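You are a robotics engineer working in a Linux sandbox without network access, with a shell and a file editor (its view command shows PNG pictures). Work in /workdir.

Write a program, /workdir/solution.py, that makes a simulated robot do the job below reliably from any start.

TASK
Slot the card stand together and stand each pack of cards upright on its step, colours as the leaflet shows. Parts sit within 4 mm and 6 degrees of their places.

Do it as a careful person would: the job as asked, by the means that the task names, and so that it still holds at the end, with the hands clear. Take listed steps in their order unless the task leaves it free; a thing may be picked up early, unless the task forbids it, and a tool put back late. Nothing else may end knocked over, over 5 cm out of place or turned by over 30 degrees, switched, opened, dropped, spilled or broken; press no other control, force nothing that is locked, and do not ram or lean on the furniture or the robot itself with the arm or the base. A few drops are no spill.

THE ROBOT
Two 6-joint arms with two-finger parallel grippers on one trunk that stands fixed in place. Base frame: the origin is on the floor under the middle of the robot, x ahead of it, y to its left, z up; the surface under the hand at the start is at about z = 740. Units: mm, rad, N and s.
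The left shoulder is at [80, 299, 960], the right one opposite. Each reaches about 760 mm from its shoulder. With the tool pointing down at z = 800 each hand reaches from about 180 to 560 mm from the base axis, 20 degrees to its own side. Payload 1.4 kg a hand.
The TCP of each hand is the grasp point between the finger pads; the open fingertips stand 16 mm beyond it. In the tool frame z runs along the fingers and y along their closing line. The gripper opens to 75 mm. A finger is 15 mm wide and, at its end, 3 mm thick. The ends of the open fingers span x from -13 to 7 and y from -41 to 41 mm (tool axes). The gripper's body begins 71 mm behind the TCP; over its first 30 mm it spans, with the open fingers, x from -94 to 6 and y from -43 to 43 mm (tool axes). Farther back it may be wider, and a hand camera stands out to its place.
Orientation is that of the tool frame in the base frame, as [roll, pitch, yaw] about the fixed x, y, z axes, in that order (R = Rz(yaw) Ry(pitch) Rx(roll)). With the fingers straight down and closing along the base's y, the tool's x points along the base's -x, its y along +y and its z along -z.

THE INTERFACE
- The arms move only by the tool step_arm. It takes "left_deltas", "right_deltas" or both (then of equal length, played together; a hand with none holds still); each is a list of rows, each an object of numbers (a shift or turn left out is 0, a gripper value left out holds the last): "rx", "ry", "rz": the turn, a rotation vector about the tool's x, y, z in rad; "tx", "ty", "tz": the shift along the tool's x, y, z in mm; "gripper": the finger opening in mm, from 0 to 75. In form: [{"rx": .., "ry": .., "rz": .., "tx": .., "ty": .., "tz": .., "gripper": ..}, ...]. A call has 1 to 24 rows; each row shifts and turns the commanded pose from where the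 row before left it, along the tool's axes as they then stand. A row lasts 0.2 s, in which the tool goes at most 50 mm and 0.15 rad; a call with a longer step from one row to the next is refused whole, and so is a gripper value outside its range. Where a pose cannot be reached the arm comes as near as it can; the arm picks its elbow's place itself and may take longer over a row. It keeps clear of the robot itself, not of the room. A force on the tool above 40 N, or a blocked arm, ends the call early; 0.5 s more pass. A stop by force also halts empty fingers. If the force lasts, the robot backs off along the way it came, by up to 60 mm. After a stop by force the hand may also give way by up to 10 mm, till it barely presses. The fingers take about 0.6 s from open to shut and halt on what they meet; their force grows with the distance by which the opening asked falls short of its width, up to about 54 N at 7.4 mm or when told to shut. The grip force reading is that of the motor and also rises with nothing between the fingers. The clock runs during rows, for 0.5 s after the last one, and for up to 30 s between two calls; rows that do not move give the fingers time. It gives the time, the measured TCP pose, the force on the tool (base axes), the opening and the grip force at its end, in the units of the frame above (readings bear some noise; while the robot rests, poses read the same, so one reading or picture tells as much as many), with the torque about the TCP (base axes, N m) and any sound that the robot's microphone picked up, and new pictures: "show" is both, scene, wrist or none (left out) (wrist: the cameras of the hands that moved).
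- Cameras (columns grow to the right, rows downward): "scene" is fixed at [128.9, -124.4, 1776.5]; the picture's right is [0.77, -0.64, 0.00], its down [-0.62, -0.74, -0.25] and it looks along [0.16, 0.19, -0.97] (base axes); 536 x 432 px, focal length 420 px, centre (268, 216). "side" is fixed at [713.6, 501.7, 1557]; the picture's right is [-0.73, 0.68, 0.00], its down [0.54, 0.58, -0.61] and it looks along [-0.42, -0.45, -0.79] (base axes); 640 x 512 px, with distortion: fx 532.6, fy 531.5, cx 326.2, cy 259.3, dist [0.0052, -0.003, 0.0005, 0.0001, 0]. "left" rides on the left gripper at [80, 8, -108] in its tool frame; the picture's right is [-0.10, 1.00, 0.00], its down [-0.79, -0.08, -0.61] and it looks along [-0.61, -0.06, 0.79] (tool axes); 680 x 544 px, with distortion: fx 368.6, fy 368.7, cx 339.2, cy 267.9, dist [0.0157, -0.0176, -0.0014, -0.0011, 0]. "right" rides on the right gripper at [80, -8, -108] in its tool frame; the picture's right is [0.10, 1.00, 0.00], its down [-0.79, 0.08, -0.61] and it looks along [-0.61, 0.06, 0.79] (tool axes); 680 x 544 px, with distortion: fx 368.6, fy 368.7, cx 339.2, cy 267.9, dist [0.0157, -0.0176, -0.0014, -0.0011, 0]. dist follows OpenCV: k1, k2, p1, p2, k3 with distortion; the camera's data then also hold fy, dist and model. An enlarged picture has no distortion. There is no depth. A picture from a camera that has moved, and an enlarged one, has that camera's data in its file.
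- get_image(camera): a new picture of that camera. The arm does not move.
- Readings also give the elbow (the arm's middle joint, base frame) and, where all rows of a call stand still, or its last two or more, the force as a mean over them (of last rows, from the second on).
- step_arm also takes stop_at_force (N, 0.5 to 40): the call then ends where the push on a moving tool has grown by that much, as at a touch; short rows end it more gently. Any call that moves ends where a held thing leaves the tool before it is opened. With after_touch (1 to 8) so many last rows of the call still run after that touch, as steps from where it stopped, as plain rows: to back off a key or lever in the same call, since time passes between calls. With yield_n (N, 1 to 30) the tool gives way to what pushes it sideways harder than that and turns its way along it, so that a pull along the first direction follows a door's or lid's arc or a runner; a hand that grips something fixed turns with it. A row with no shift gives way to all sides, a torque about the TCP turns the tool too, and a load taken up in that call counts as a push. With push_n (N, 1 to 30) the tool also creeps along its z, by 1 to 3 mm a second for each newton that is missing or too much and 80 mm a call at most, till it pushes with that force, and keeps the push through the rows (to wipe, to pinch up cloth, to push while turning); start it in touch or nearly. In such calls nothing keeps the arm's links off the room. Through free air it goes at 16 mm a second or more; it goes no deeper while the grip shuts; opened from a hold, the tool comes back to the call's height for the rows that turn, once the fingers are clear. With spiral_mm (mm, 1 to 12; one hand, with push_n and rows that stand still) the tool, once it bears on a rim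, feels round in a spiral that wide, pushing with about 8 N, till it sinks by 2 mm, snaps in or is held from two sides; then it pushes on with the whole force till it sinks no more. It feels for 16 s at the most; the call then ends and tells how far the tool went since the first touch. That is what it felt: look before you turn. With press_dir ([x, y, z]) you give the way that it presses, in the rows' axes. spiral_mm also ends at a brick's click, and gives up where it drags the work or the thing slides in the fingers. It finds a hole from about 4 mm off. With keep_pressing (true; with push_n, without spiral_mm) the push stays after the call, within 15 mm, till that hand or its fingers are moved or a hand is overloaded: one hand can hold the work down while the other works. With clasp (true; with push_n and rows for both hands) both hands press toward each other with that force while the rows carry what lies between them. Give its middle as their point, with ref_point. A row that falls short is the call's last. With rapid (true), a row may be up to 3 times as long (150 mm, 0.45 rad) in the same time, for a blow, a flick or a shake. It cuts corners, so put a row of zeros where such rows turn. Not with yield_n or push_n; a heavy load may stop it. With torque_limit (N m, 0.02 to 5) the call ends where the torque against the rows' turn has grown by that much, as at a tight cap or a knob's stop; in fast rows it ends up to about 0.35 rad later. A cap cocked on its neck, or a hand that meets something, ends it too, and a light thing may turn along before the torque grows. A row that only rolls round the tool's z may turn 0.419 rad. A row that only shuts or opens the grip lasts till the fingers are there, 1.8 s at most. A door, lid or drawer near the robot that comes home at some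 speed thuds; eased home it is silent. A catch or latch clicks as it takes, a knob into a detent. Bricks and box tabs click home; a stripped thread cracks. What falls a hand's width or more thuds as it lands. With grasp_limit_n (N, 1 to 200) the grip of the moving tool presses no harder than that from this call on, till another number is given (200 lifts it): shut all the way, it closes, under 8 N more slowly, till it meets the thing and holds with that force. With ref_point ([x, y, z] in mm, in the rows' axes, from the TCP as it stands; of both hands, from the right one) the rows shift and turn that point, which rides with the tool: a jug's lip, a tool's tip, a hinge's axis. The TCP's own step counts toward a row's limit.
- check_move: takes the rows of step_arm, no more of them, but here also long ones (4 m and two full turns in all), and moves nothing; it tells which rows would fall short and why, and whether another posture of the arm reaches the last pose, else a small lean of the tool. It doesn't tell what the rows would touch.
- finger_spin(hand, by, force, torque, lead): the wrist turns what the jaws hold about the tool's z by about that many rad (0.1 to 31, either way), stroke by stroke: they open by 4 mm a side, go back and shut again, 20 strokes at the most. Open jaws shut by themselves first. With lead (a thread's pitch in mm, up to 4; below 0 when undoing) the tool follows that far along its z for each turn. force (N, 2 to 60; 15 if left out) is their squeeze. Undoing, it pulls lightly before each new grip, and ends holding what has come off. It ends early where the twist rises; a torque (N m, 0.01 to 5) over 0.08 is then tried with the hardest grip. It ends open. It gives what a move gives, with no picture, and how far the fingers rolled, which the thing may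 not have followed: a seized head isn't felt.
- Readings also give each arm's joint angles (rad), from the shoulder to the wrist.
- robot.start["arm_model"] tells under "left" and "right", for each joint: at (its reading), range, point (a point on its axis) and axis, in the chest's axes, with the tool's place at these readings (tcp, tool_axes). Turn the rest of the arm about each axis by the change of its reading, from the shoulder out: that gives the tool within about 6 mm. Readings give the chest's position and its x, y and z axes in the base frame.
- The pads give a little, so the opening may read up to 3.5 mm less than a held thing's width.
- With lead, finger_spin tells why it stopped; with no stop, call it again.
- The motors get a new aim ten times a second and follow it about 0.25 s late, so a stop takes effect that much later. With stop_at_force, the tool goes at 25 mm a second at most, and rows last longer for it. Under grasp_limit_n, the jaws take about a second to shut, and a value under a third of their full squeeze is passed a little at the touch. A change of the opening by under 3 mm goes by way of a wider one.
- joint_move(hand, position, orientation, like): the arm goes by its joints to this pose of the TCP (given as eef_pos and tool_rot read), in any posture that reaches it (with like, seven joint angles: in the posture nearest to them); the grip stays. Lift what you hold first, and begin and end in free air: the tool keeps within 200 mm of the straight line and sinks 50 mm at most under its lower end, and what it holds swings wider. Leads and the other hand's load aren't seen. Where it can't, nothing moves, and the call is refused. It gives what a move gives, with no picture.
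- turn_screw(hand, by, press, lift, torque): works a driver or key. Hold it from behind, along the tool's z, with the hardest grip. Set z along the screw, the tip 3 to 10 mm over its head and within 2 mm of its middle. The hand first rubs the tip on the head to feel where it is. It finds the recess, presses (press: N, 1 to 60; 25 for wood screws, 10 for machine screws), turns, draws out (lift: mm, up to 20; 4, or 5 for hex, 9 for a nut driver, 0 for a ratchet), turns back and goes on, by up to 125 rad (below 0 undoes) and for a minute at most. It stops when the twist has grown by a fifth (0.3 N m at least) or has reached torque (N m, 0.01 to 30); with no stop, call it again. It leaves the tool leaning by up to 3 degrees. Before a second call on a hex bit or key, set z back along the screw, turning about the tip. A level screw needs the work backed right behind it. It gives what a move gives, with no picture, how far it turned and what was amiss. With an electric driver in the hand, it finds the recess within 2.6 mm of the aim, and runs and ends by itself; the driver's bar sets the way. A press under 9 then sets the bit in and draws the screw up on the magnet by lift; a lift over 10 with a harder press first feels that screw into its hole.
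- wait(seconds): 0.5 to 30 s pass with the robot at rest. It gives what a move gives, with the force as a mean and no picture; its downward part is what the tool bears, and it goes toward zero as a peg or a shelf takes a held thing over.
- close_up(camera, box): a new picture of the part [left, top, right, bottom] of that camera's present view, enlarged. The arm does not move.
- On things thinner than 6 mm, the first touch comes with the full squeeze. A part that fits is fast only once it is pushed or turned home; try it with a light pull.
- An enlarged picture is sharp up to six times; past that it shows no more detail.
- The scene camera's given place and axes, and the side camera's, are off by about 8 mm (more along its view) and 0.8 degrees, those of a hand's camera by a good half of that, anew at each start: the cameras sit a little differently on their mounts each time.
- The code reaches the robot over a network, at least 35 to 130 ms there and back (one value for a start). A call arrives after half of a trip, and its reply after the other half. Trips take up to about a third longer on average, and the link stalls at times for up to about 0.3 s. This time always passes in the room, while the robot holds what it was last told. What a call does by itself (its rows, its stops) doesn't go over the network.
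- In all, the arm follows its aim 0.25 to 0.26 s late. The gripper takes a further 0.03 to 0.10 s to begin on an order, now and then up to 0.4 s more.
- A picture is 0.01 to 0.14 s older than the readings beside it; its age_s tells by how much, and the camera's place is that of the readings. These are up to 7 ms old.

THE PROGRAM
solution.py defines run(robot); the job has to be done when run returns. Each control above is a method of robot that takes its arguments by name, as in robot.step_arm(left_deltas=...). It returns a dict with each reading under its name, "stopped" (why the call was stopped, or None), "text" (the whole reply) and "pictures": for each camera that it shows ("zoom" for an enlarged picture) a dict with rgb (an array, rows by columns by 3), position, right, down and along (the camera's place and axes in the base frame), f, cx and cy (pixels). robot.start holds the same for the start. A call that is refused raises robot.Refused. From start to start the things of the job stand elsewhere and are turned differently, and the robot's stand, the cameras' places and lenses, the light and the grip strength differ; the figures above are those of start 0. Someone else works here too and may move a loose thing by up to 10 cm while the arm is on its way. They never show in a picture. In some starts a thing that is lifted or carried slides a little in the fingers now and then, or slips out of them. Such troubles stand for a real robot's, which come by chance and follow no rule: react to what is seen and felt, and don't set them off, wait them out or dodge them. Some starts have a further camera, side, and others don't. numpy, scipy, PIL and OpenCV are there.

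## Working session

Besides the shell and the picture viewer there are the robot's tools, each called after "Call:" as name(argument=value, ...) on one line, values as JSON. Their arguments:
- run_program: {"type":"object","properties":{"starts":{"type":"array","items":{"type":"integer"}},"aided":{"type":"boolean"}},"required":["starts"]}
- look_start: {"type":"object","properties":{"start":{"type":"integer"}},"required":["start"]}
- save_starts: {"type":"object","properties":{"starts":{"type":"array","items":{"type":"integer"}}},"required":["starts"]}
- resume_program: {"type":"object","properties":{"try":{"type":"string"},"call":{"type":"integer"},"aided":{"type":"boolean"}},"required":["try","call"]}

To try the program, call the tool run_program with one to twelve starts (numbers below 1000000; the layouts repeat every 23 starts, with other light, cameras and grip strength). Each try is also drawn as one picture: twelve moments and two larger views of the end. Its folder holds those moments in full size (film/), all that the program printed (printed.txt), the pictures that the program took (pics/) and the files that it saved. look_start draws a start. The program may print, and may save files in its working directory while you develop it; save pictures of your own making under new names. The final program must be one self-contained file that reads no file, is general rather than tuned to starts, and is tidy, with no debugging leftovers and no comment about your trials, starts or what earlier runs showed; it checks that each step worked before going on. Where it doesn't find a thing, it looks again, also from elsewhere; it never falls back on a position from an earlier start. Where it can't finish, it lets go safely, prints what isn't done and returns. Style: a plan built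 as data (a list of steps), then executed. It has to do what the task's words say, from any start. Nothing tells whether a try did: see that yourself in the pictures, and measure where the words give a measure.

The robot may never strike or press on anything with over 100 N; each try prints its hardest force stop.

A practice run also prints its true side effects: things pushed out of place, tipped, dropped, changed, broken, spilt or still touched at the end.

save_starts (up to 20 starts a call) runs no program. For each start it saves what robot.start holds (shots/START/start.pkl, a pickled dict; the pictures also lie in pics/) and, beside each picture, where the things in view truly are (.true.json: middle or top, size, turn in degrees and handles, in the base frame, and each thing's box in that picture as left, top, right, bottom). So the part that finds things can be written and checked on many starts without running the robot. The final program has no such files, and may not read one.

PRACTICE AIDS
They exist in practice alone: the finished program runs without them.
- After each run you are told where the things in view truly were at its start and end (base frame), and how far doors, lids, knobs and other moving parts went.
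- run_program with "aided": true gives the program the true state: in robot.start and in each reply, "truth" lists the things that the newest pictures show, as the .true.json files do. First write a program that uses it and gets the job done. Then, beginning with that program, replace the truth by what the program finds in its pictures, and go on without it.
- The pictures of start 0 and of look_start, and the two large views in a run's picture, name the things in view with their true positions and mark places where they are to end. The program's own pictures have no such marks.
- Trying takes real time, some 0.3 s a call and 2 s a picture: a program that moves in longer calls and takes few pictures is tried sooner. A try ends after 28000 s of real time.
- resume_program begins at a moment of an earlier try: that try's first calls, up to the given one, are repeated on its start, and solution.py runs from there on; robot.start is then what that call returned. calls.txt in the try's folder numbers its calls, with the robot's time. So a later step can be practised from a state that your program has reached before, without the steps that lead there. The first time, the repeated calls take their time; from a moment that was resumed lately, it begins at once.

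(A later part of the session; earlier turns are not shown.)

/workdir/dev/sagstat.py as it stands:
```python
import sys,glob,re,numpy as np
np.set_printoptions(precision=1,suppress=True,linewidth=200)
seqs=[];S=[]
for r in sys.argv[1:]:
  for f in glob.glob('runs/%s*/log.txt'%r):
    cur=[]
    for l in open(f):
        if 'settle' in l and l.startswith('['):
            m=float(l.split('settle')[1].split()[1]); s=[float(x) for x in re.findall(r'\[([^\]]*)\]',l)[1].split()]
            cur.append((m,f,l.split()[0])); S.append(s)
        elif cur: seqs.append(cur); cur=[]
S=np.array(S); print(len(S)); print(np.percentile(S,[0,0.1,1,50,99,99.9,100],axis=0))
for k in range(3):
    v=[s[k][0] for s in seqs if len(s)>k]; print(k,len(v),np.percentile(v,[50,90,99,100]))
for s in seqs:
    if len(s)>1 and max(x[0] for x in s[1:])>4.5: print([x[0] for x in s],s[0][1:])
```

Call:
run_program(starts=[1,3,4,17,19,9], aided=true)

```text
start 1: the program ran to its end; ended at 1666 s after 707 calls; force stops 0; side effects: none; picture: runs/034_start1/film.png
truly, at the start (base frame, mm): card stand base middle [507.0, 34.0, 749.0], turned 112.0 degrees; stepped cheek middle [500.0, 393.0, 838.0], turned -90.0 degrees; stepped cheek middle [529.0, -312.0, 838.0], turned -78.0 degrees; teal name slat middle [400.0, 275.0, 790.0], turned -90.0 degrees; plain slat middle [440.0, 275.0, 790.0], turned -90.0 degrees; plain slat middle [480.0, 275.0, 790.0], turned -90.0 degrees; plain slat middle [520.0, 275.0, 790.0], turned -90.0 degrees; plain slat middle [560.0, 275.0, 790.0], turned -90.0 degrees; plain slat middle [600.0, 275.0, 790.0], turned -90.0 degrees; yellow notecard pack middle [506.0, -199.0, 793.0], turned -78.0 degrees; pink notecard pack middle [602.0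, -179.0, 793.0], turned -78.0 degrees; green notecard pack middle [410.0, -218.0, 793.0], turned -78.0 degrees; purple notecard pack middle [458.0, -209.0, 793.0], turned -78.0 degrees; blue notecard pack middle [554.0, -189.0, 793.0], turned -78.0 degrees; card pack tray middle [513.0, -234.0, 756.0], turned -78.0 degrees; slat tray middle [500.0, 305.0, 756.0], turned -90.0 degrees
truly, at the end (base frame, mm): card stand base middle [410.0, 0.0, 749.0], turned -90.0 degrees; stepped cheek middle [411.0, 45.0, 837.0], turned -90.0 degrees; stepped cheek middle [410.0, -45.0, 837.0], turned -90.0 degrees; teal name slat middle [358.0, 0.0, 802.0], turned -90.0 degrees; plain slat middle [379.0, 0.0, 828.0], turned -90.0 degrees; plain slat middle [400.0, 0.0, 854.0], turned -90.0 degrees; plain slat middle [420.0, 0.0, 880.0], turned -90.0 degrees; plain slat middle [442.0, 0.0, 906.0], turned -90.0 degrees; plain slat middle [463.0, 0.0, 932.0], turned -90.0 degrees; yellow notecard pack middle [367.0, -1.0, 859.0], turned -90.0 degrees; pink notecard pack middle [388.0, 0.0, 885.0], turned -90.0 degrees; green notecard pack middle [407.0, 0.0, 911.0], turned -90.0 degrees; purple notecard pack middle [442.0, -4.0, 962.0], turned -90.0 degrees; blue notecard pack middle [549.0, -189.0, 793.0], turned -78.0 degrees; slat tray middle [498.0, 305.0, 756.0], turned -90.0 degrees; card pack tray middle [508.0, -235.0, 756.0], turned -78.0 degrees
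While trying to slot in cheek 2: the cheek slipped out of the fingers
While trying to slot in slat 1: the slat slipped out of the fingers
While trying to slot in slat 2: the slat slipped out of the fingers
While trying to slot in slat 4: the slat slipped out of the fingers
While trying to slot in slat 6: the slat slipped out of the fingers
While trying to slot in slat 6: the slat has slipped out and is neither in its holder nor in its seat
While trying to slot in slat 6: the slat has slipped out and is neither in its holder nor in its seat
While trying to stand its pack on step 3: the pack slipped out of the fingers
While trying to stand its pack on step 4: the pack slipped out of the fingers
While trying to stand its pack on step 4: the pack has slipped out and is neither in its holder nor in its seat
While trying to stand its pack on step 4: the base is not where it should be
While trying to stand its pack on step 4: the pack has slipped out and is neither in its holder nor in its seat
While trying to stand its pack on step 4: the pack has slipped out and is neither in its holder nor in its seat
While trying to stand its pack on step 4: the pack has slipped out and is neither in its holder nor in its seat
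Stopped because the pack has slipped out and is neither in its holder nor in its seat. Not done: stand its pack on step 4; stand its pack on step 5; see that all is in place; draw the hands back.

start 3: the program ran to its end; ended at 982 s after 436 calls; force stops 0; side effects: none; picture: runs/034_start3/film.png
truly, at the start (base frame, mm): card stand base middle [449.0, 15.0, 749.0], turned -17.0 degrees; stepped cheek middle [491.0, 353.0, 838.0], turned -85.0 degrees; stepped cheek middle [520.0, -356.0, 838.0], turned -86.0 degrees; teal name slat middle [403.0, 226.0, 790.0], turned -85.0 degrees; plain slat middle [443.0, 230.0, 790.0], turned -85.0 degrees; plain slat middle [483.0, 234.0, 790.0], turned -85.0 degrees; plain slat middle [523.0, 237.0, 790.0], turned -85.0 degrees; plain slat middle [562.0, 241.0, 790.0], turned -85.0 degrees; plain slat middle [602.0, 245.0, 790.0], turned -85.0 degrees; yellow notecard pack middle [512.0, -241.0, 793.0], turned -86.0 degrees; pink notecard pack middle [610.0, -234.0, 793.0], turned -86.0 degrees; green notecard pack middle [414.0, -247.0, 793.0], turned -86.0 degrees; purple notecard pack middle [463.0, -244.0, 793.0], turned -86.0 degrees; blue notecard pack middle [561.0, -238.0, 793.0], turned -86.0 degrees; slat tray middle [500.0, 265.0, 756.0], turned -85.0 degrees; card pack tray middle [514.0, -277.0, 756.0], turned -86.0 degrees
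truly, at the end (base frame, mm): card stand base middle [413.0, -16.0, 749.0], turned -89.0 degrees; stepped cheek middle [413.0, 29.0, 837.0], turned -89.0 degrees; stepped cheek middle [414.0, -61.0, 837.0], turned -90.0 degrees; teal name slat middle [361.0, -17.0, 802.0], turned -89.0 degrees; plain slat middle [382.0, -17.0, 828.0], turned -90.0 degrees; plain slat middle [403.0, -16.0, 854.0], turned -90.0 degrees; plain slat middle [424.0, -16.0, 880.0], turned -90.0 degrees; plain slat middle [445.0, -16.0, 906.0], turned -90.0 degrees; plain slat middle [466.0, -18.0, 946.0], turned -90.0 degrees; yellow notecard pack middle [512.0, -241.0, 793.0], turned -86.0 degrees; pink notecard pack middle [610.0, -234.0, 793.0], turned -86.0 degrees; green notecard pack middle [414.0, -247.0, 793.0], turned -86.0 degrees; purple notecard pack middle [463.0, -244.0, 793.0], turned -86.0 degrees; blue notecard pack middle [561.0, -238.0, 793.0], turned -86.0 degrees; slat tray middle [500.0, 265.0, 756.0], turned -85.0 degrees; card pack tray middle [514.0, -277.0, 756.0], turned -86.0 degrees
While trying to slot in cheek 2: the cheek slipped out of the fingers
While trying to slot in slat 1: the slat slipped out of the fingers
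While trying to slot in slat 2: the slat slipped out of the fingers
While trying to slot in slat 4: the slat slipped out of the fingers
While trying to slot in slat 6: the slat slipped out of the fingers
While trying to slot in slat 6: the slat has slipped out and is neither in its holder nor in its seat
While trying to slot in slat 6: the slat has slipped out and is neither in its holder nor in its seat
While trying to slot in slat 6: the slat has slipped out and is neither in its holder nor in its seat
While trying to slot in slat 6: the slat has slipped out and is neither in its holder nor in its seat
While trying to slot in slat 6: the slat has slipped out and is neither in its holder nor in its seat
Stopped because the slat has slipped out and is neither in its holder nor in its seat. Not done: slot in slat 6; stand its pack on step 1; stand its pack on step 2; stand its pack on step 3; stand its pack on step 4; stand its pack on step 5; see that all is in place; draw the hands back.

start 4: the program ran to its end; ended at 1169 s after 500 calls; force stops 0; side effects: none; picture: runs/034_start4/film.png
truly, at the start (base frame, mm): card stand base middle [435.0, -9.0, 749.0], turned 161.0 degrees; stepped cheek middle [485.0, 343.0, 838.0], turned -83.0 degrees; stepped cheek middle [505.0, -355.0, 838.0], turned -95.0 degrees; teal name slat middle [400.0, 214.0, 790.0], turned -83.0 degrees; plain slat middle [439.0, 219.0, 790.0], turned -83.0 degrees; plain slat middle [479.0, 223.0, 790.0], turned -83.0 degrees; plain slat middle [519.0, 228.0, 790.0], turned -83.0 degrees; plain slat middle [559.0, 233.0, 790.0], turned -83.0 degrees; plain slat middle [598.0, 238.0, 790.0], turned -83.0 degrees; yellow notecard pack middle [514.0, -239.0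, 793.0], turned -95.0 degrees; pink notecard pack middle [612.0, -247.0, 793.0], turned -95.0 degrees; green notecard pack middle [417.0, -231.0, 793.0], turned -95.0 degrees; purple notecard pack middle [465.0, -235.0, 793.0], turned -95.0 degrees; blue notecard pack middle [563.0, -243.0, 793.0], turned -95.0 degrees; slat tray middle [495.0, 256.0, 756.0], turned -83.0 degrees; card pack tray middle [511.0, -275.0, 756.0], turned -95.0 degrees
truly, at the end (base frame, mm): card stand base middle [409.0, -3.0, 749.0], turned -89.0 degrees; stepped cheek middle [408.0, 43.0, 837.0], turned -89.0 degrees; stepped cheek middle [410.0, -48.0, 837.0], turned -89.0 degrees; teal name slat middle [356.0, -3.0, 802.0], turned -89.0 degrees; plain slat middle [378.0, -3.0, 828.0], turned -89.0 degrees; plain slat middle [399.0, -3.0, 854.0], turned -89.0 degrees; plain slat middle [419.0, -2.0, 880.0], turned -89.0 degrees; plain slat middle [441.0, -2.0, 906.0], turned -89.0 degrees; plain slat middle [461.0, -2.0, 932.0], turned -89.0 degrees; yellow notecard pack middle [366.0, -5.0, 859.0], turned -89.0 degrees; pink notecard pack middle [612.0, -247.0, 793.0], turned -95.0 degrees; green notecard pack middle [417.0, -231.0, 793.0], turned -95.0 degrees; purple notecard pack middle [465.0, -235.0, 793.0], turned -95.0 degrees; blue notecard pack middle [563.0, -243.0, 793.0], turned -95.0 degrees; card pack tray middle [511.0, -275.0, 756.0], turned -95.0 degrees
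While trying to slot in cheek 2: the cheek slipped out of the fingers
While trying to slot in slat 1: the slat slipped out of the fingers
While trying to slot in slat 2: the slat slipped out of the fingers
While trying to slot in slat 4: the slat slipped out of the fingers
While trying to slot in slat 4: the slat has slipped out and is neither in its holder nor in its seat
While trying to slot in slat 4: the slat has slipped out and is neither in its holder nor in its seat
While trying to slot in slat 4: the slat has slipped out and is neither in its holder nor in its seat
While trying to slot in slat 4: the slat has slipped out and is neither in its holder nor in its seat
While trying to slot in slat 6: the slat slipped out of the fingers
While trying to stand its pack on step 2: the right hand has no grasp for the pack
While trying to stand its pack on step 2: the right hand has no grasp for the pack
While trying to stand its pack on step 2: the right hand has no grasp for the pack
While trying to stand its pack on step 2: the right hand has no grasp for the pack
While trying to stand its pack on step 2: the right hand has no grasp for the pack
While trying to stand its pack on step 2: the right hand has no grasp for the pack
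Stopped because the right hand has no grasp for the pack. Not done: stand its pack on step 2; stand its pack on step 3; stand its pack on step 4; stand its pack on step 5; see that all is in place; draw the hands back.

start 17: the program ran to its end; ended at 347 s after 151 calls; force stops 0; side effects: none; picture: runs/034_start17/film.png
truly, at the start (base frame, mm): card stand base middle [466.0, 16.0, 749.0], turned -6.0 degrees; stepped cheek middle [507.0, 363.0, 838.0], turned -92.0 degrees; stepped cheek middle [507.0, -353.0, 838.0], turned -94.0 degrees; teal name slat middle [402.0, 249.0, 790.0], turned -92.0 degrees; plain slat middle [442.0, 248.0, 790.0], turned -92.0 degrees; plain slat middle [482.0, 246.0, 790.0], turned -92.0 degrees; plain slat middle [522.0, 244.0, 790.0], turned -92.0 degrees; plain slat middle [562.0, 243.0, 790.0], turned -92.0 degrees; plain slat middle [602.0, 241.0, 790.0], turned -92.0 degrees; yellow notecard pack middle [515.0, -237.0, 793.0], turned -94.0 degrees; pink notecard pack middle [613.0, -244.0, 793.0], turned -94.0 degrees; green notecard pack middle [417.0, -230.0, 793.0], turned -94.0 degrees; purple notecard pack middle [466.0, -234.0, 793.0], turned -94.0 degrees; blue notecard pack middle [564.0, -241.0, 793.0], turned -94.0 degrees; slat tray middle [503.0, 275.0, 756.0], turned -92.0 degrees; card pack tray middle [512.0, -273.0, 756.0], turned -94.0 degrees
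truly, at the end (base frame, mm): card stand base middle [411.0, -16.0, 749.0], turned -89.0 degrees; stepped cheek middle [409.0, 120.0, 760.0], turned 91.0 degrees; stepped cheek middle [411.0, -61.0, 837.0], turned -89.0 degrees; teal name slat middle [402.0, 249.0, 790.0], turned -92.0 degrees; plain slat middle [442.0, 249.0, 790.0], turned -92.0 degrees; plain slat middle [482.0, 246.0, 790.0], turned -92.0 degrees; plain slat middle [522.0, 244.0, 790.0], turned -92.0 degrees; plain slat middle [562.0, 243.0, 790.0], turned -92.0 degrees; plain slat middle [602.0, 241.0, 790.0], turned -92.0 degrees; yellow notecard pack middle [515.0, -237.0, 793.0], turned -94.0 degrees; pink notecard pack middle [613.0, -244.0, 793.0], turned -94.0 degrees; green notecard pack middle [417.0, -230.0, 793.0], turned -94.0 degrees; purple notecard pack middle [466.0, -234.0, 793.0], turned -94.0 degrees; blue notecard pack middle [564.0, -241.0, 793.0], turned -94.0 degrees; slat tray middle [503.0, 275.0, 756.0], turned -92.0 degrees; card pack tray middle [512.0, -273.0, 756.0], turned -94.0 degrees
While trying to slot in cheek 2: the cheek slipped out of the fingers
While trying to slot in cheek 2: the cheek has slipped out and is neither in its holder nor in its seat
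While trying to slot in cheek 2: the cheek has slipped out and is neither in its holder nor in its seat
While trying to slot in cheek 2: the cheek has slipped out and is neither in its holder nor in its seat
While trying to slot in cheek 2: the cheek has slipped out and is neither in its holder nor in its seat
While trying to slot in cheek 2: the cheek has slipped out and is neither in its holder nor in its seat
Stopped because the cheek has slipped out and is neither in its holder nor in its seat. Not done: slot in cheek 2; slot in slat 1; slot in slat 2; slot in slat 3; slot in slat 4; slot in slat 5; slot in slat 6; stand its pack on step 1; stand its pack on step 2; stand its pack on step 3; stand its pack on step 4; stand its pack on step 5; see that all is in place; draw the hands back.

start 19: the program ran to its end; ended at 968 s after 432 calls; force stops 0; side effects: none; picture: runs/034_start19/film.png
truly, at the start (base frame, mm): card stand base middle [545.0, 40.0, 749.0], turned -19.0 degrees; stepped cheek middle [500.0, 393.0, 838.0], turned -90.0 degrees; stepped cheek middle [529.0, -314.0, 838.0], turned -73.0 degrees; teal name slat middle [400.0, 275.0, 790.0], turned -90.0 degrees; plain slat middle [440.0, 275.0, 790.0], turned -90.0 degrees; plain slat middle [480.0, 275.0, 790.0], turned -90.0 degrees; plain slat middle [520.0, 275.0, 790.0], turned -90.0 degrees; plain slat middle [560.0, 275.0, 790.0], turned -90.0 degrees; plain slat middle [600.0, 275.0, 790.0], turned -90.0 degrees; yellow notecard pack middle [495.0, -203.0, 793.0], turned -73.0 degrees; pink notecard pack middle [589.0, -175.0, 793.0], turned -73.0 degrees; green notecard pack middle [401.0, -232.0, 793.0], turned -73.0 degrees; purple notecard pack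 middle [448.0, -218.0, 793.0], turned -73.0 degrees; blue notecard pack middle [542.0, -189.0, 793.0], turned -73.0 degrees; card pack tray middle [505.0, -238.0, 756.0], turned -73.0 degrees; slat tray middle [500.0, 305.0, 756.0], turned -90.0 degrees
truly, at the end (base frame, mm): card stand base middle [406.0, -3.0, 749.0], turned -89.0 degrees; stepped cheek middle [406.0, 42.0, 837.0], turned -89.0 degrees; stepped cheek middle [408.0, -48.0, 837.0], turned -89.0 degrees; teal name slat middle [354.0, -4.0, 802.0], turned -89.0 degrees; plain slat middle [375.0, -3.0, 828.0], turned -89.0 degrees; plain slat middle [396.0, -3.0, 854.0], turned -89.0 degrees; plain slat middle [417.0, -2.0, 880.0], turned -89.0 degrees; plain slat middle [437.0, -2.0, 906.0], turned -89.0 degrees; plain slat middle [472.0, -2.0, 940.0], turned -89.0 degrees; yellow notecard pack middle [495.0, -203.0, 793.0], turned -73.0 degrees; pink notecard pack middle [589.0, -175.0, 793.0], turned -73.0 degrees; green notecard pack middle [401.0, -232.0, 793.0], turned -73.0 degrees; purple notecard pack middle [448.0, -218.0, 793.0], turned -73.0 degrees; blue notecard pack middle [542.0, -189.0, 793.0], turned -73.0 degrees; slat tray middle [499.0, 305.0, 756.0], turned -90.0 degrees; card pack tray middle [505.0, -238.0, 756.0], turned -73.0 degrees
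While trying to slot in cheek 2: the cheek slipped out of the fingers
While trying to slot in slat 1: the slat slipped out of the fingers
While trying to slot in slat 2: the slat slipped out of the fingers
While trying to slot in slat 4: the slat slipped out of the fingers
While trying to slot in slat 6: the slat slipped out of the fingers
While trying to slot in slat 6: the slat has slipped out and is neither in its holder nor in its seat
While trying to slot in slat 6: the slat has slipped out and is neither in its holder nor in its seat
While trying to slot in slat 6: the slat has slipped out and is neither in its holder nor in its seat
While trying to slot in slat 6: the slat has slipped out and is neither in its holder nor in its seat
While trying to slot in slat 6: the slat has slipped out and is neither in its holder nor in its seat
Stopped because the slat has slipped out and is neither in its holder nor in its seat. Not done: slot in slat 6; stand its pack on step 1; stand its pack on step 2; stand its pack on step 3; stand its pack on step 4; stand its pack on step 5; see that all is in place; draw the hands back.

start 9: the program ran to its end; ended at 1138 s after 476 calls; force stops 0; side effects: none; picture: runs/034_start9/film.png
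truly, at the start (base frame, mm): card stand base middle [503.0, -5.0, 749.0], turned 168.0 degrees; stepped cheek middle [502.0, 349.0, 838.0], turned -93.0 degrees; stepped cheek middle [502.0, -339.0, 838.0], turned -91.0 degrees; teal name slat middle [397.0, 236.0, 790.0], turned -93.0 degrees; plain slat middle [437.0, 234.0, 790.0], turned -93.0 degrees; plain slat middle [477.0, 232.0, 790.0], turned -93.0 degrees; plain slat middle [517.0, 230.0, 790.0], turned -93.0 degrees; plain slat middle [557.0, 229.0, 790.0], turned -93.0 degrees; plain slat middle [597.0, 227.0, 790.0], turned -93.0 degrees; yellow notecard pack middle [505.0, -223.0, 793.0], turned -91.0 degrees; pink notecard pack middle [603.0, -226.0, 793.0], turned -91.0 degrees; green notecard pack middle [407.0, -221.0, 793.0], turned -91.0 degrees; purple notecard pack middle [456.0, -222.0, 793.0], turned -91.0 degrees; blue notecard pack middle [554.0, -224.0, 793.0], turned -91.0 degrees; slat tray middle [498.0, 261.0, 756.0], turned -93.0 degrees; card pack tray middle [504.0, -259.0, 756.0], turned -91.0 degrees
truly, at the end (base frame, mm): card stand base middle [404.0, 9.0, 749.0], turned -88.0 degrees; stepped cheek middle [403.0, 54.0, 837.0], turned -88.0 degrees; stepped cheek middle [405.0, -36.0, 837.0], turned -88.0 degrees; teal name slat middle [351.0, 8.0, 802.0], turned -89.0 degrees; plain slat middle [373.0, 8.0, 828.0], turned -89.0 degrees; plain slat middle [394.0, 9.0, 854.0], turned -89.0 degrees; plain slat middle [415.0, 10.0, 880.0], turned -89.0 degrees; plain slat middle [434.0, 10.0, 906.0], turned -89.0 degrees; plain slat middle [470.0, 11.0, 940.0], turned -89.0 degrees; yellow notecard pack middle [505.0, -223.0, 793.0], turned -91.0 degrees; pink notecard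 pack middle [603.0, -226.0, 793.0], turned -91.0 degrees; green notecard pack middle [407.0, -221.0, 793.0], turned -91.0 degrees; purple notecard pack middle [456.0, -222.0, 793.0], turned -91.0 degrees; blue notecard pack middle [554.0, -224.0, 793.0], turned -91.0 degrees; card pack tray middle [504.0, -259.0, 756.0], turned -91.0 degrees; slat tray middle [499.0, 261.0, 756.0], turned -92.0 degrees
While trying to slot in cheek 2: the cheek slipped out of the fingers
While trying to slot in slat 1: the slat slipped out of the fingers
While trying to slot in slat 2: the slat slipped out of the fingers
While trying to slot in slat 4: the slat slipped out of the fingers
While trying to slot in slat 6: the slat slipped out of the fingers
While trying to slot in slat 6: the slat has slipped out and is neither in its holder nor in its seat
While trying to slot in slat 6: the slat has slipped out and is neither in its holder nor in its seat
While trying to slot in slat 6: the slat has slipped out and is neither in its holder nor in its seat
While trying to slot in slat 6: the slat has slipped out and is neither in its holder nor in its seat
While trying to slot in slat 6: the slat has slipped out and is neither in its holder nor in its seat
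Stopped because the slat has slipped out and is neither in its holder nor in its seat. Not done: slot in slat 6; stand its pack on step 1; stand its pack on step 2; stand its pack on step 3; stand its pack on step 4; stand its pack on step 5; see that all is in place; draw the hands back.
```

```bash
cd /workdir && python3 dev/rep.py 034 | grep -v "slipped out" | cut -c1-190; python3 dev/sagstat.py 034
```

```text
start1 steps 42 0 137 64 100 140 207 81 171 96 260 69 80 113 106 | match min 0.29 p10 0.72 
     stand its pack on step 2 [585 1401s 898s] TRUE move card pack tray [ 513. -234.  756.  -78.] [ 509. -234.  758.  -78.]
     stand its pack on step 4 [692 1634s 1056s] TROUBLE the base is not where it should be
start3 steps 39 0 68 69 79 137 147 82 146 98 117 | match min 0.31 p10 0.73 
      slot in slat 4 [334 738s 467s]    hold moved [ 0.96 -0.63  1.09 -2.86  0.36  0.06] base [411.83 -16.75] 0.44
start4 steps 42 0 127 74 79 143 158 72 203 72 77 83 39 | match min 0.41 p10 0.76 
      slot in slat 2 [260 587s 364s]    hold moved [-0.99 -3.95  1.97 -3.23 -1.65 -0.55] base [441.24 -15.95] -0.32
     stand its pack on step 2 [498 1130s 719s] TROUBLE the right hand has no grasp for the pack
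     stand its pack on step 2 [498 1130s 724s] TROUBLE the right hand has no grasp for the pack
     stand its pack on step 2 [498 1130s 729s] TROUBLE the right hand has no grasp for the pack
     stand its pack on step 2 [498 1130s 734s] TROUBLE the right hand has no grasp for the pack
     stand its pack on step 2 [498 1130s 739s] TROUBLE the right hand has no grasp for the pack
     stand its pack on step 2 [498 1130s 744s] TROUBLE the right hand has no grasp for the pack
     stand its pack on step 2 [500 1169s 755s] NOT DONE the right hand has no grasp for the pack
start9 steps 42 0 98 100 85 145 171 101 165 106 124 | match min 0.17 p10 0.77 
start17 steps 40 0 68 112 126 | match min 0.13 p10 0.34 
start19 steps 40 0 70 62 90 137 139 87 146 76 121 | match min 0.14 p10 0.72 
430
[[ -6.2 -29.2 -60.  -47.4 -20.9 -11.4]
 [ -5.9 -29.  -57.4 -45.8 -19.5 -11.3]
 [ -4.9 -18.5 -40.4 -31.4 -16.2  -9.8]
 [  0.1   2.9   6.3  -1.9  -0.4  -0.5]
 [  4.2  25.4  50.7  31.2  13.5  12.6]
 [  4.9  31.   60.   38.4  18.   14.8]
 [  5.1  32.2  60.   39.9  18.4  14.9]]
0 326 [ 2.   4.  10.6 13.4]
1 71 [2.3 4.3 7.3 8.8]
2 33 [ 2.5  4.3 10.1 11.7]
[4.41, 8.8, 3.52] ('runs/034_start9/log.txt', '[433')
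[7.28, 6.46, 3.68] ('runs/034_start3/log.txt', '[394')
[4.74, 6.55] ('runs/034_start1/log.txt', '[383')
[3.62, 5.79] ('runs/034_start1/log.txt', '[457')
[4.65, 5.11, 4.44] ('runs/034_start1/log.txt', '[498')
[6.85, 2.38, 11.65] ('runs/034_start1/log.txt', '[519')
[7.48, 3.43, 6.89] ('runs/034_start1/log.txt', '[524')
[3.34, 6.72, 1.19] ('runs/034_start1/log.txt', '[528')
```

```bash
cd /workdir && ls && wc -l src/*.py && cat src/h_parts.py
```

```text
dev
pics
runs
shots
solution.py
src
src_v1
src_v2
src_v3
src_v4
src_v5
start0
v
  225 src/a_geom.py
   94 src/b_kit.py
  283 src/c_vision.py
   90 src/d_body.py
  305 src/e_arm.py
  183 src/f_bench.py
  110 src/g_base.py
  272 src/h_parts.py
  195 src/i_plan.py
 1757 total


# ---------------------------------------------------------------- fetching a part and putting it in

# How each kind of part is handled. Spots are where the TCP may lie on it, yaws turn the fingers across it, and the
# hand comes from and goes "away". The way in lists offsets from its seat, each with the sideways miss allowed at its
# feet. From there it slides down against what guides it, and is pressed toward a last offset. With its feet below
# "mouth" it has entered, below "home" it is in.
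Handling = namedtuple("Handling", "spots yaws away opening lift feet way_in slide pressed mouth home")
HANDLING = {
    CHEEK: Handling(spots=[(26, 0, 104), (42, 0, 127)], yaws=(0, np.pi), away=(-45, 0, 55), opening=44, lift=60,
                    feet=[(-46, 0, -12), (46, 0, -12)], way_in=[((0, 0, 52), 99), ((0, 0, 16), 0.9)],
                    slide=[(0, 0, 1)], pressed=(0, 0, -2), mouth=9, home=3),
    SLAT: Handling(spots=[(0, y, 52) for y in (0, -20, 20, -35, 35)], yaws=(-np.pi / 2, np.pi / 2), away=(0, 0, 74),
                   opening=26, lift=118, feet=[(0, -45, 0), (0, 45, 0)],
                   way_in=[((-8, 0, 88), 99), ((-7, 0, 66), 3.5), ((-4, 0, 35), 1.4)],
                   slide=[(-3, 0, 21), (3, 0, 16), (2, 0, 1)], pressed=(0, 0, -2), mouth=11, home=4.5),
    PACK: Handling(spots=[(0, y, 75) for y in (0, -15, 15, -30, 30)], yaws=(-np.pi / 2, np.pi / 2), away=(0, 0, 56),
                   opening=35, lift=124, feet=[(0, -45, 0), (0, 45, 0)], way_in=[((-6, 0, 94), 99), ((-3, 0, 72), 2.2)],
                   slide=[(-3, 0, 45), (5, 0, 38), (4, 0, 14)], pressed=(1.5, 0, -2), mouth=25, home=7),
}
MOST_LEAN, STEADY_ELBOW = 8, 0.62


def thickness(part):
    return min(part.shape.high - part.shape.low)


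def loosened(part):
    """The opening that just frees a part between its neighbours in the stand."""
    return thickness(part) + 6.5


def cheek_seat(side):
    return shift(0, CHEEK_APART * side, 0)


def slat_seat(step):
    return shift(*notch(step)) @ shift(z=-NOTCH_DEPTH)


def pack_seat(step):
    return shift(*notch(step)) @ shift(STEP_RUN / 2, 0, STEP_RISE + NOTCH_DEPTH)


def within_reach(arm, frame, grasp, most=25, pivot=0.0):
    """The tool pose for a grasp, leaned toward the robot about a height on the part as far as the arm is too short.

    The elbow stays a little bent if it can, since a straight arm moves unsteadily.
    """
    tools = np.array([frame @ shift(z=pivot) @ rot_y(-lean * DEG) @ shift(z=-pivot) @ grasp
                      for lean in np.arange(0, most + 0.1, 0.5)])
    postures = backward(arm.side, tools @ inverse(arm.correction(arm.posture(tools[0]))))
    return tools[np.argmax(np.minimum(leeway(postures), 0.06) + 0.1 * np.minimum(postures[:, 2], STEADY_ELBOW))]


def way_to(arm, part, grasp):
    """Tool poses clear of a part, just over it and astride it."""
    overs = [part.pose @ shift(*np.multiply(HANDLING[part.shape].away, share)) for share in (1.0, 0.7)]
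    return [*(within_reach(arm, over, grasp, pivot=grasp[2, 3] - 16) for over in overs),
            within_reach(arm, part.pose, grasp, MOST_LEAN)]


def way_out(arm, part, grasp):
    """Tool poses that draw a part up out of its holder."""
    return [within_reach(arm, part.pose @ shift(z=height), grasp) for height in (14, 32, HANDLING[part.shape].lift)]


def over_seat(arm, seat, grasp, offset):
    """The tool pose that holds a part at an offset from its seat; the higher it is, the more it may lean."""
    return within_reach(arm, seat @ shift(*offset), grasp, np.interp(offset[2], (0, 35, 70), (2, 7, 20)))


def choose_grasp(bench, arm, part, seat):
    """The handiest grasp with which the arm can both draw the part from its tray and put it into its seat."""
    handling = HANDLING[part.shape]
    options = list(product(enumerate(handling.spots), handling.yaws, range(-10, 66, 5)))
    grasps = np.array([shift(*spot) @ rot_z(yaw) @ DOWN @ rot_y(-tilt * DEG) for (_, spot), yaw, tilt in options])
    slack = leeway(backward(arm.side, np.array([seat, seat @ shift(z=40)])[:, None] @ grasps)).min(0)
    costs = [0.6 * index + abs(tilt - 15) / 12 for (index, _), _, tilt in options] + 12 * np.maximum(0.35 - slack, 0)
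    stations = [(0, 0, 0), *dict(handling.way_in), handling.slide[0]]
    obstacles, best = FIXTURES + bench.things(part), (20, None)
    for index in np.argsort(costs):
        grasp, cost = grasps[index], costs[index]
        if cost > best[0]:
            break
        at_tray = way_to(arm, part, grasp) + way_out(arm, part, grasp)
        at_stand = [over_seat(arm, seat, grasp, offset) for offset in stations]
        leans = [np.linalg.norm(turn_vector(inverse(part.pose @ grasp) @ tool)) / DEG for tool in at_tray]
        reach = min(leeway(arm.posture(tool)) for tool in at_tray + at_stand)
        palm = [Body("palm", shape, part.pose @ grasp) for shape in (hand_shape(0, False), LINKS[5])]
        if reach > -0.03 and room(part.studs(), palm) > 8:
            free = min(12, *arm.room(at_tray, obstacles, handling.opening),
                       *arm.room(at_stand, obstacles, loosened(part)))
            cost += 25 * max(0.1 - reach, 0) + (12 - free) / 8 + 0.4 * leans[2] + 0.1 * max(leans) + 99 * (free < 0.2)
            if cost < best[0]:
                best = (cost, grasp)
                best += (index, reach, free, leans, [arm.posture(t)[2] for t in at_tray + at_stand], arm.room(at_tray, obstacles, handling.opening), arm.room(at_stand, obstacles, loosened(part)))  #D
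    if best[1] is None:
        raise Trouble(f"the {arm.name} hand has no grasp for the {part.name}")
    log('  grasp', options[best[2]], 'slack %.2f reach %.2f cost %.1f' % (slack[best[2]], best[3], best[0]), 'free', round(best[4], 1))  #D
    if min(best[6]) < 0.66: log('  leans', np.round(best[5], 1), 'elbows', np.round(best[6], 2))  #D
    if best[4] < 1.6: log('  rooms', part.name, np.round(best[7], 1), np.round(best[8], 1))  #D
    return best[1]


def take_hold(bench, arm, group, part, opening):
    """Come down astride a part that stands in a group, by eye, and shut the fingers on it."""
    arm.travel(way_to(arm, part, arm.grasp)[0], bench.obstacles(arm), opening)
    bench.locate(arm, group, part)
    arm.settle(way_to(arm, part, arm.grasp)[1], within=min((opening - thickness(part)) / 3.5, 4.0))
    bench.locate(arm, group, part)
    astride = way_to(arm, part, arm.grasp)[2]
    arm.settle(astride, within=3.5, tries=2)
    arm.grip(0)
    log('  gripped', arm.opening, 'q', arm.joints)  #D
    if not -3.5 < arm.opening - thickness(part) < 2:
        arm.let_go(opening)
        raise Trouble(f"the fingers missed the {part.name}")
    part.pose = astride @ inverse(arm.grasp)
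    group.remove(part)
    arm.take(part)


def fetch(bench, arm, part, seat):
    """Draw a part up out of its tray."""
    arm.grasp = choose_grasp(bench, arm, part, bench.base.pose @ seat)
    take_hold(bench, arm, bench.holders[part][0], part, HANDLING[part.shape].opening)
    for tool, stride in zip(way_out(arm, part, arm.grasp), (2.0, 3.0, 8.0)):
        arm.glide(tool, stride)


def offsets(bench, part, seat):
    """How far each of a part's two feet is from its place in the stand."""
    feet = np.array(HANDLING[part.shape].feet)
    return carry(inverse(bench.base.pose @ seat) @ part.pose, feet) - feet


def watch(bench, arm, part, seat, mm=2.0, degrees=1.0):
    """Tell from the other hand's camera how a part stands to its seat; it may have slid down in the fingers."""
    helper = bench.other(arm)
    bodies = [body for body in bench.stand if body is not part]
    low = part.shape.studs[part.shape.studs[:, 2] < 95]
    marks = BASE.studs if part.shape is CHEEK else carry(seat @ shift(-15, 0, -45), low)
    view = helper.look(np.r_[carry(part.pose, low), carry(bench.base.pose, marks)], 8 + 2 * mm)
    loose = [on_table(bodies, 1.5, 0.7), Play([part], shift(*part.middle()[:3, 3]), (mm, mm, 2 * mm), degrees)]
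    sway = Play([view], bench.base.pose @ seat, 0.6, 0.25)
    if min(match([view], bodies + [part], loose, [sway], arm.bodies(), [bodies, [part]])) < FAIR_MATCH:
        raise Trouble(f"the {part.name} or the stand is not seen where it should be")
    helper.saw_itself(view, sway.doubt)
    if arm.held:
        log('   hold moved', twist(inverse(arm.tool() @ arm.hold) @ part.pose) / SIX, 'base', bench.base.pose[:2, 3], round(yaw_of(bench.base.pose) / DEG, 2))  #D
        arm.take(part)
    log('  watch', twist(inverse(bench.base.pose @ seat) @ part.pose) / SIX, 'F', arm.force)  #D
    return offsets(bench, part, seat)


def is_seated(bench, part, seat):
    return np.abs(offsets(bench, part, seat)).max() < 10


def rests_within(bench, arm, part, seat, sideways):
    """Whether a part that was just watched is home and, if it is a pack, within so many mm sideways of its place.

    Cheeks and slats are guided by their slots. A camera judges distance least well, so a pack is taken to lie where
    its line of sight meets the step.
    """
    heights = offsets(bench, part, seat)[:, 2]
    if np.abs(heights).max() > HANDLING[part.shape].home or not is_seated(bench, part, seat):
        return False
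    if part.shape is not PACK:
        return True
    sight = part.middle()[:3, 3] - bench.other(arm).camera.pose[:3, 3]
    part.pose = shift(*-heights.min() * sight / sight[2]) @ part.pose
    if arm.held:
        arm.take(part)
    log('  rests', twist(inverse(bench.base.pose @ seat) @ part.pose) / SIX)  #D
    return abs(offsets(bench, part, seat)[:, 1].mean()) < sideways


def post_helper(bench, arm, part, seat):
    """Put the other hand where its camera sees the held part go in, from the front."""
    helper, seat = bench.other(arm), bench.base.pose @ seat
    ends = [(0, 0, 0), HANDLING[part.shape].way_in[0][0]]
    tools = [over_seat(arm, seat, inverse(arm.hold), offset) for offset in ends]
    points = np.concatenate([carry(tool @ arm.hold, part.shape.studs[part.shape.studs[:, 2] < 95]) for tool in tools])
    avoid = [body for tool in tools for body in arm.bodies(tool) + [Body("part", part.shape, tool @ arm.hold)]]
    bearing = yaw_of(seat) + np.pi - helper.side * 40 * DEG
    helper.travel(bench.viewpoint(helper, points, bearing, 32 * DEG, 340, avoid), bench.obstacles(helper), 75)
    bench.locate(helper, bench.stand)


def insert(bench, arm, part, seat):
    """Steer a held part into its seat by eye, and press it home."""
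    handling, feet = HANDLING[part.shape], partial(watch, bench, arm, part, seat)

    def at(*offset):
        return over_seat(arm, bench.base.pose @ seat, inverse(arm.hold), offset)

    def steer(offset, allowed):
        for _ in range(5):
            arm.settle(at(*offset), within=max(1.6 * allowed, 2.2))
            miss = feet() - offset
            if np.abs(miss[:, :2]).max() < allowed and np.abs(miss[:, 2]).max() < 2 + allowed:
                return

    def enters():
        steer(*handling.way_in[-1])
        for offset in handling.slide:
            arm.glide(at(*offset), 1.5)
        return feet()[:, 2].max() < handling.mouth

    def comes_home():
        for newtons, share in ((2.5, 0.5), (5.0, 0.7), (8.0, 1.0)):
            arm.press(at(*handling.pressed), newtons)
            if feet()[:, 2].max() < share * handling.home:
                return True
        return False

    if np.any(np.abs(offsets(bench, part, seat)) > (16, 16, handling.way_in[-1][0][2] + 4)):
        arm.travel(at(*handling.way_in[0][0]), bench.obstacles(arm))
        feet(5.0, 2.0)
        for offset, allowed in handling.way_in[1:-1]:
            steer(offset, allowed)
    if not is_seated(bench, part, seat) and not any(enters() and comes_home() for _ in range(6)):
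        raise Trouble(f"the {part.name} does not go in")
    for sideways in (1.2, 1.4, 1.7, 2.0):
        if rests_within(bench, arm, part, seat, sideways):
            return
        arm.settle(at(0, 0, 5), tries=1)
        comes_home()


def release(arm, group):
    """Let go of the held part, which from now on belongs to a group, and draw the hand away."""
    part = arm.held
    group.append(part)
    arm.let_go(loosened(part))
    arm.glide(way_to(arm, part, inverse(arm.hold))[0], 3.0)


def find_fallen(bench, arm, part, seat):
    """Look for a part that has slipped out: it can be taken up again from its holder or from its seat."""
    group, part.pose = min(bench.places(part, seat), key=lambda place: np.linalg.norm((place[1] - part.pose)[:2, 3]))
    bench.park(bench.other(arm))
    view = bench.look_over(arm, group, part)
    bench.park(arm)
    if match([view], [part], [on_table([part], 1.0, 0.5)], others=bench.things())[0] < FAIR_MATCH:
        raise Trouble(f"the {part.name} has slipped out and is neither in its holder nor in its seat")
    group.append(part)


def install(bench, shape, number):
    """Fetch a part, put it into its seat, let go and see that it stays there."""
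    arm, part, seat = bench.jobs[shape][number]
    if bench.has_fallen(arm, part):
        find_fallen(bench, arm, part, seat)
    if part is not arm.held and part not in bench.stand:
        fetch(bench, arm, part, seat)
    post_helper(bench, arm, part, seat)
    for again, sideways in enumerate((2.2, 2.7, 3.5)):
        if again:
            take_hold(bench, arm, bench.stand, part, loosened(part))
        if arm.held:
            insert(bench, arm, part, seat)
            release(arm, bench.stand)
        watch(bench, arm, part, seat)
        if rests_within(bench, arm, part, seat, sideways):
            x, y, _ = offsets(bench, part, seat).mean(0) * (shape is PACK)
            part.pose = bench.base.pose @ seat @ shift(np.clip(x, -1.5, 1.5), y)
            return
    raise Trouble(f"the {part.name} does not stay in its place")
```

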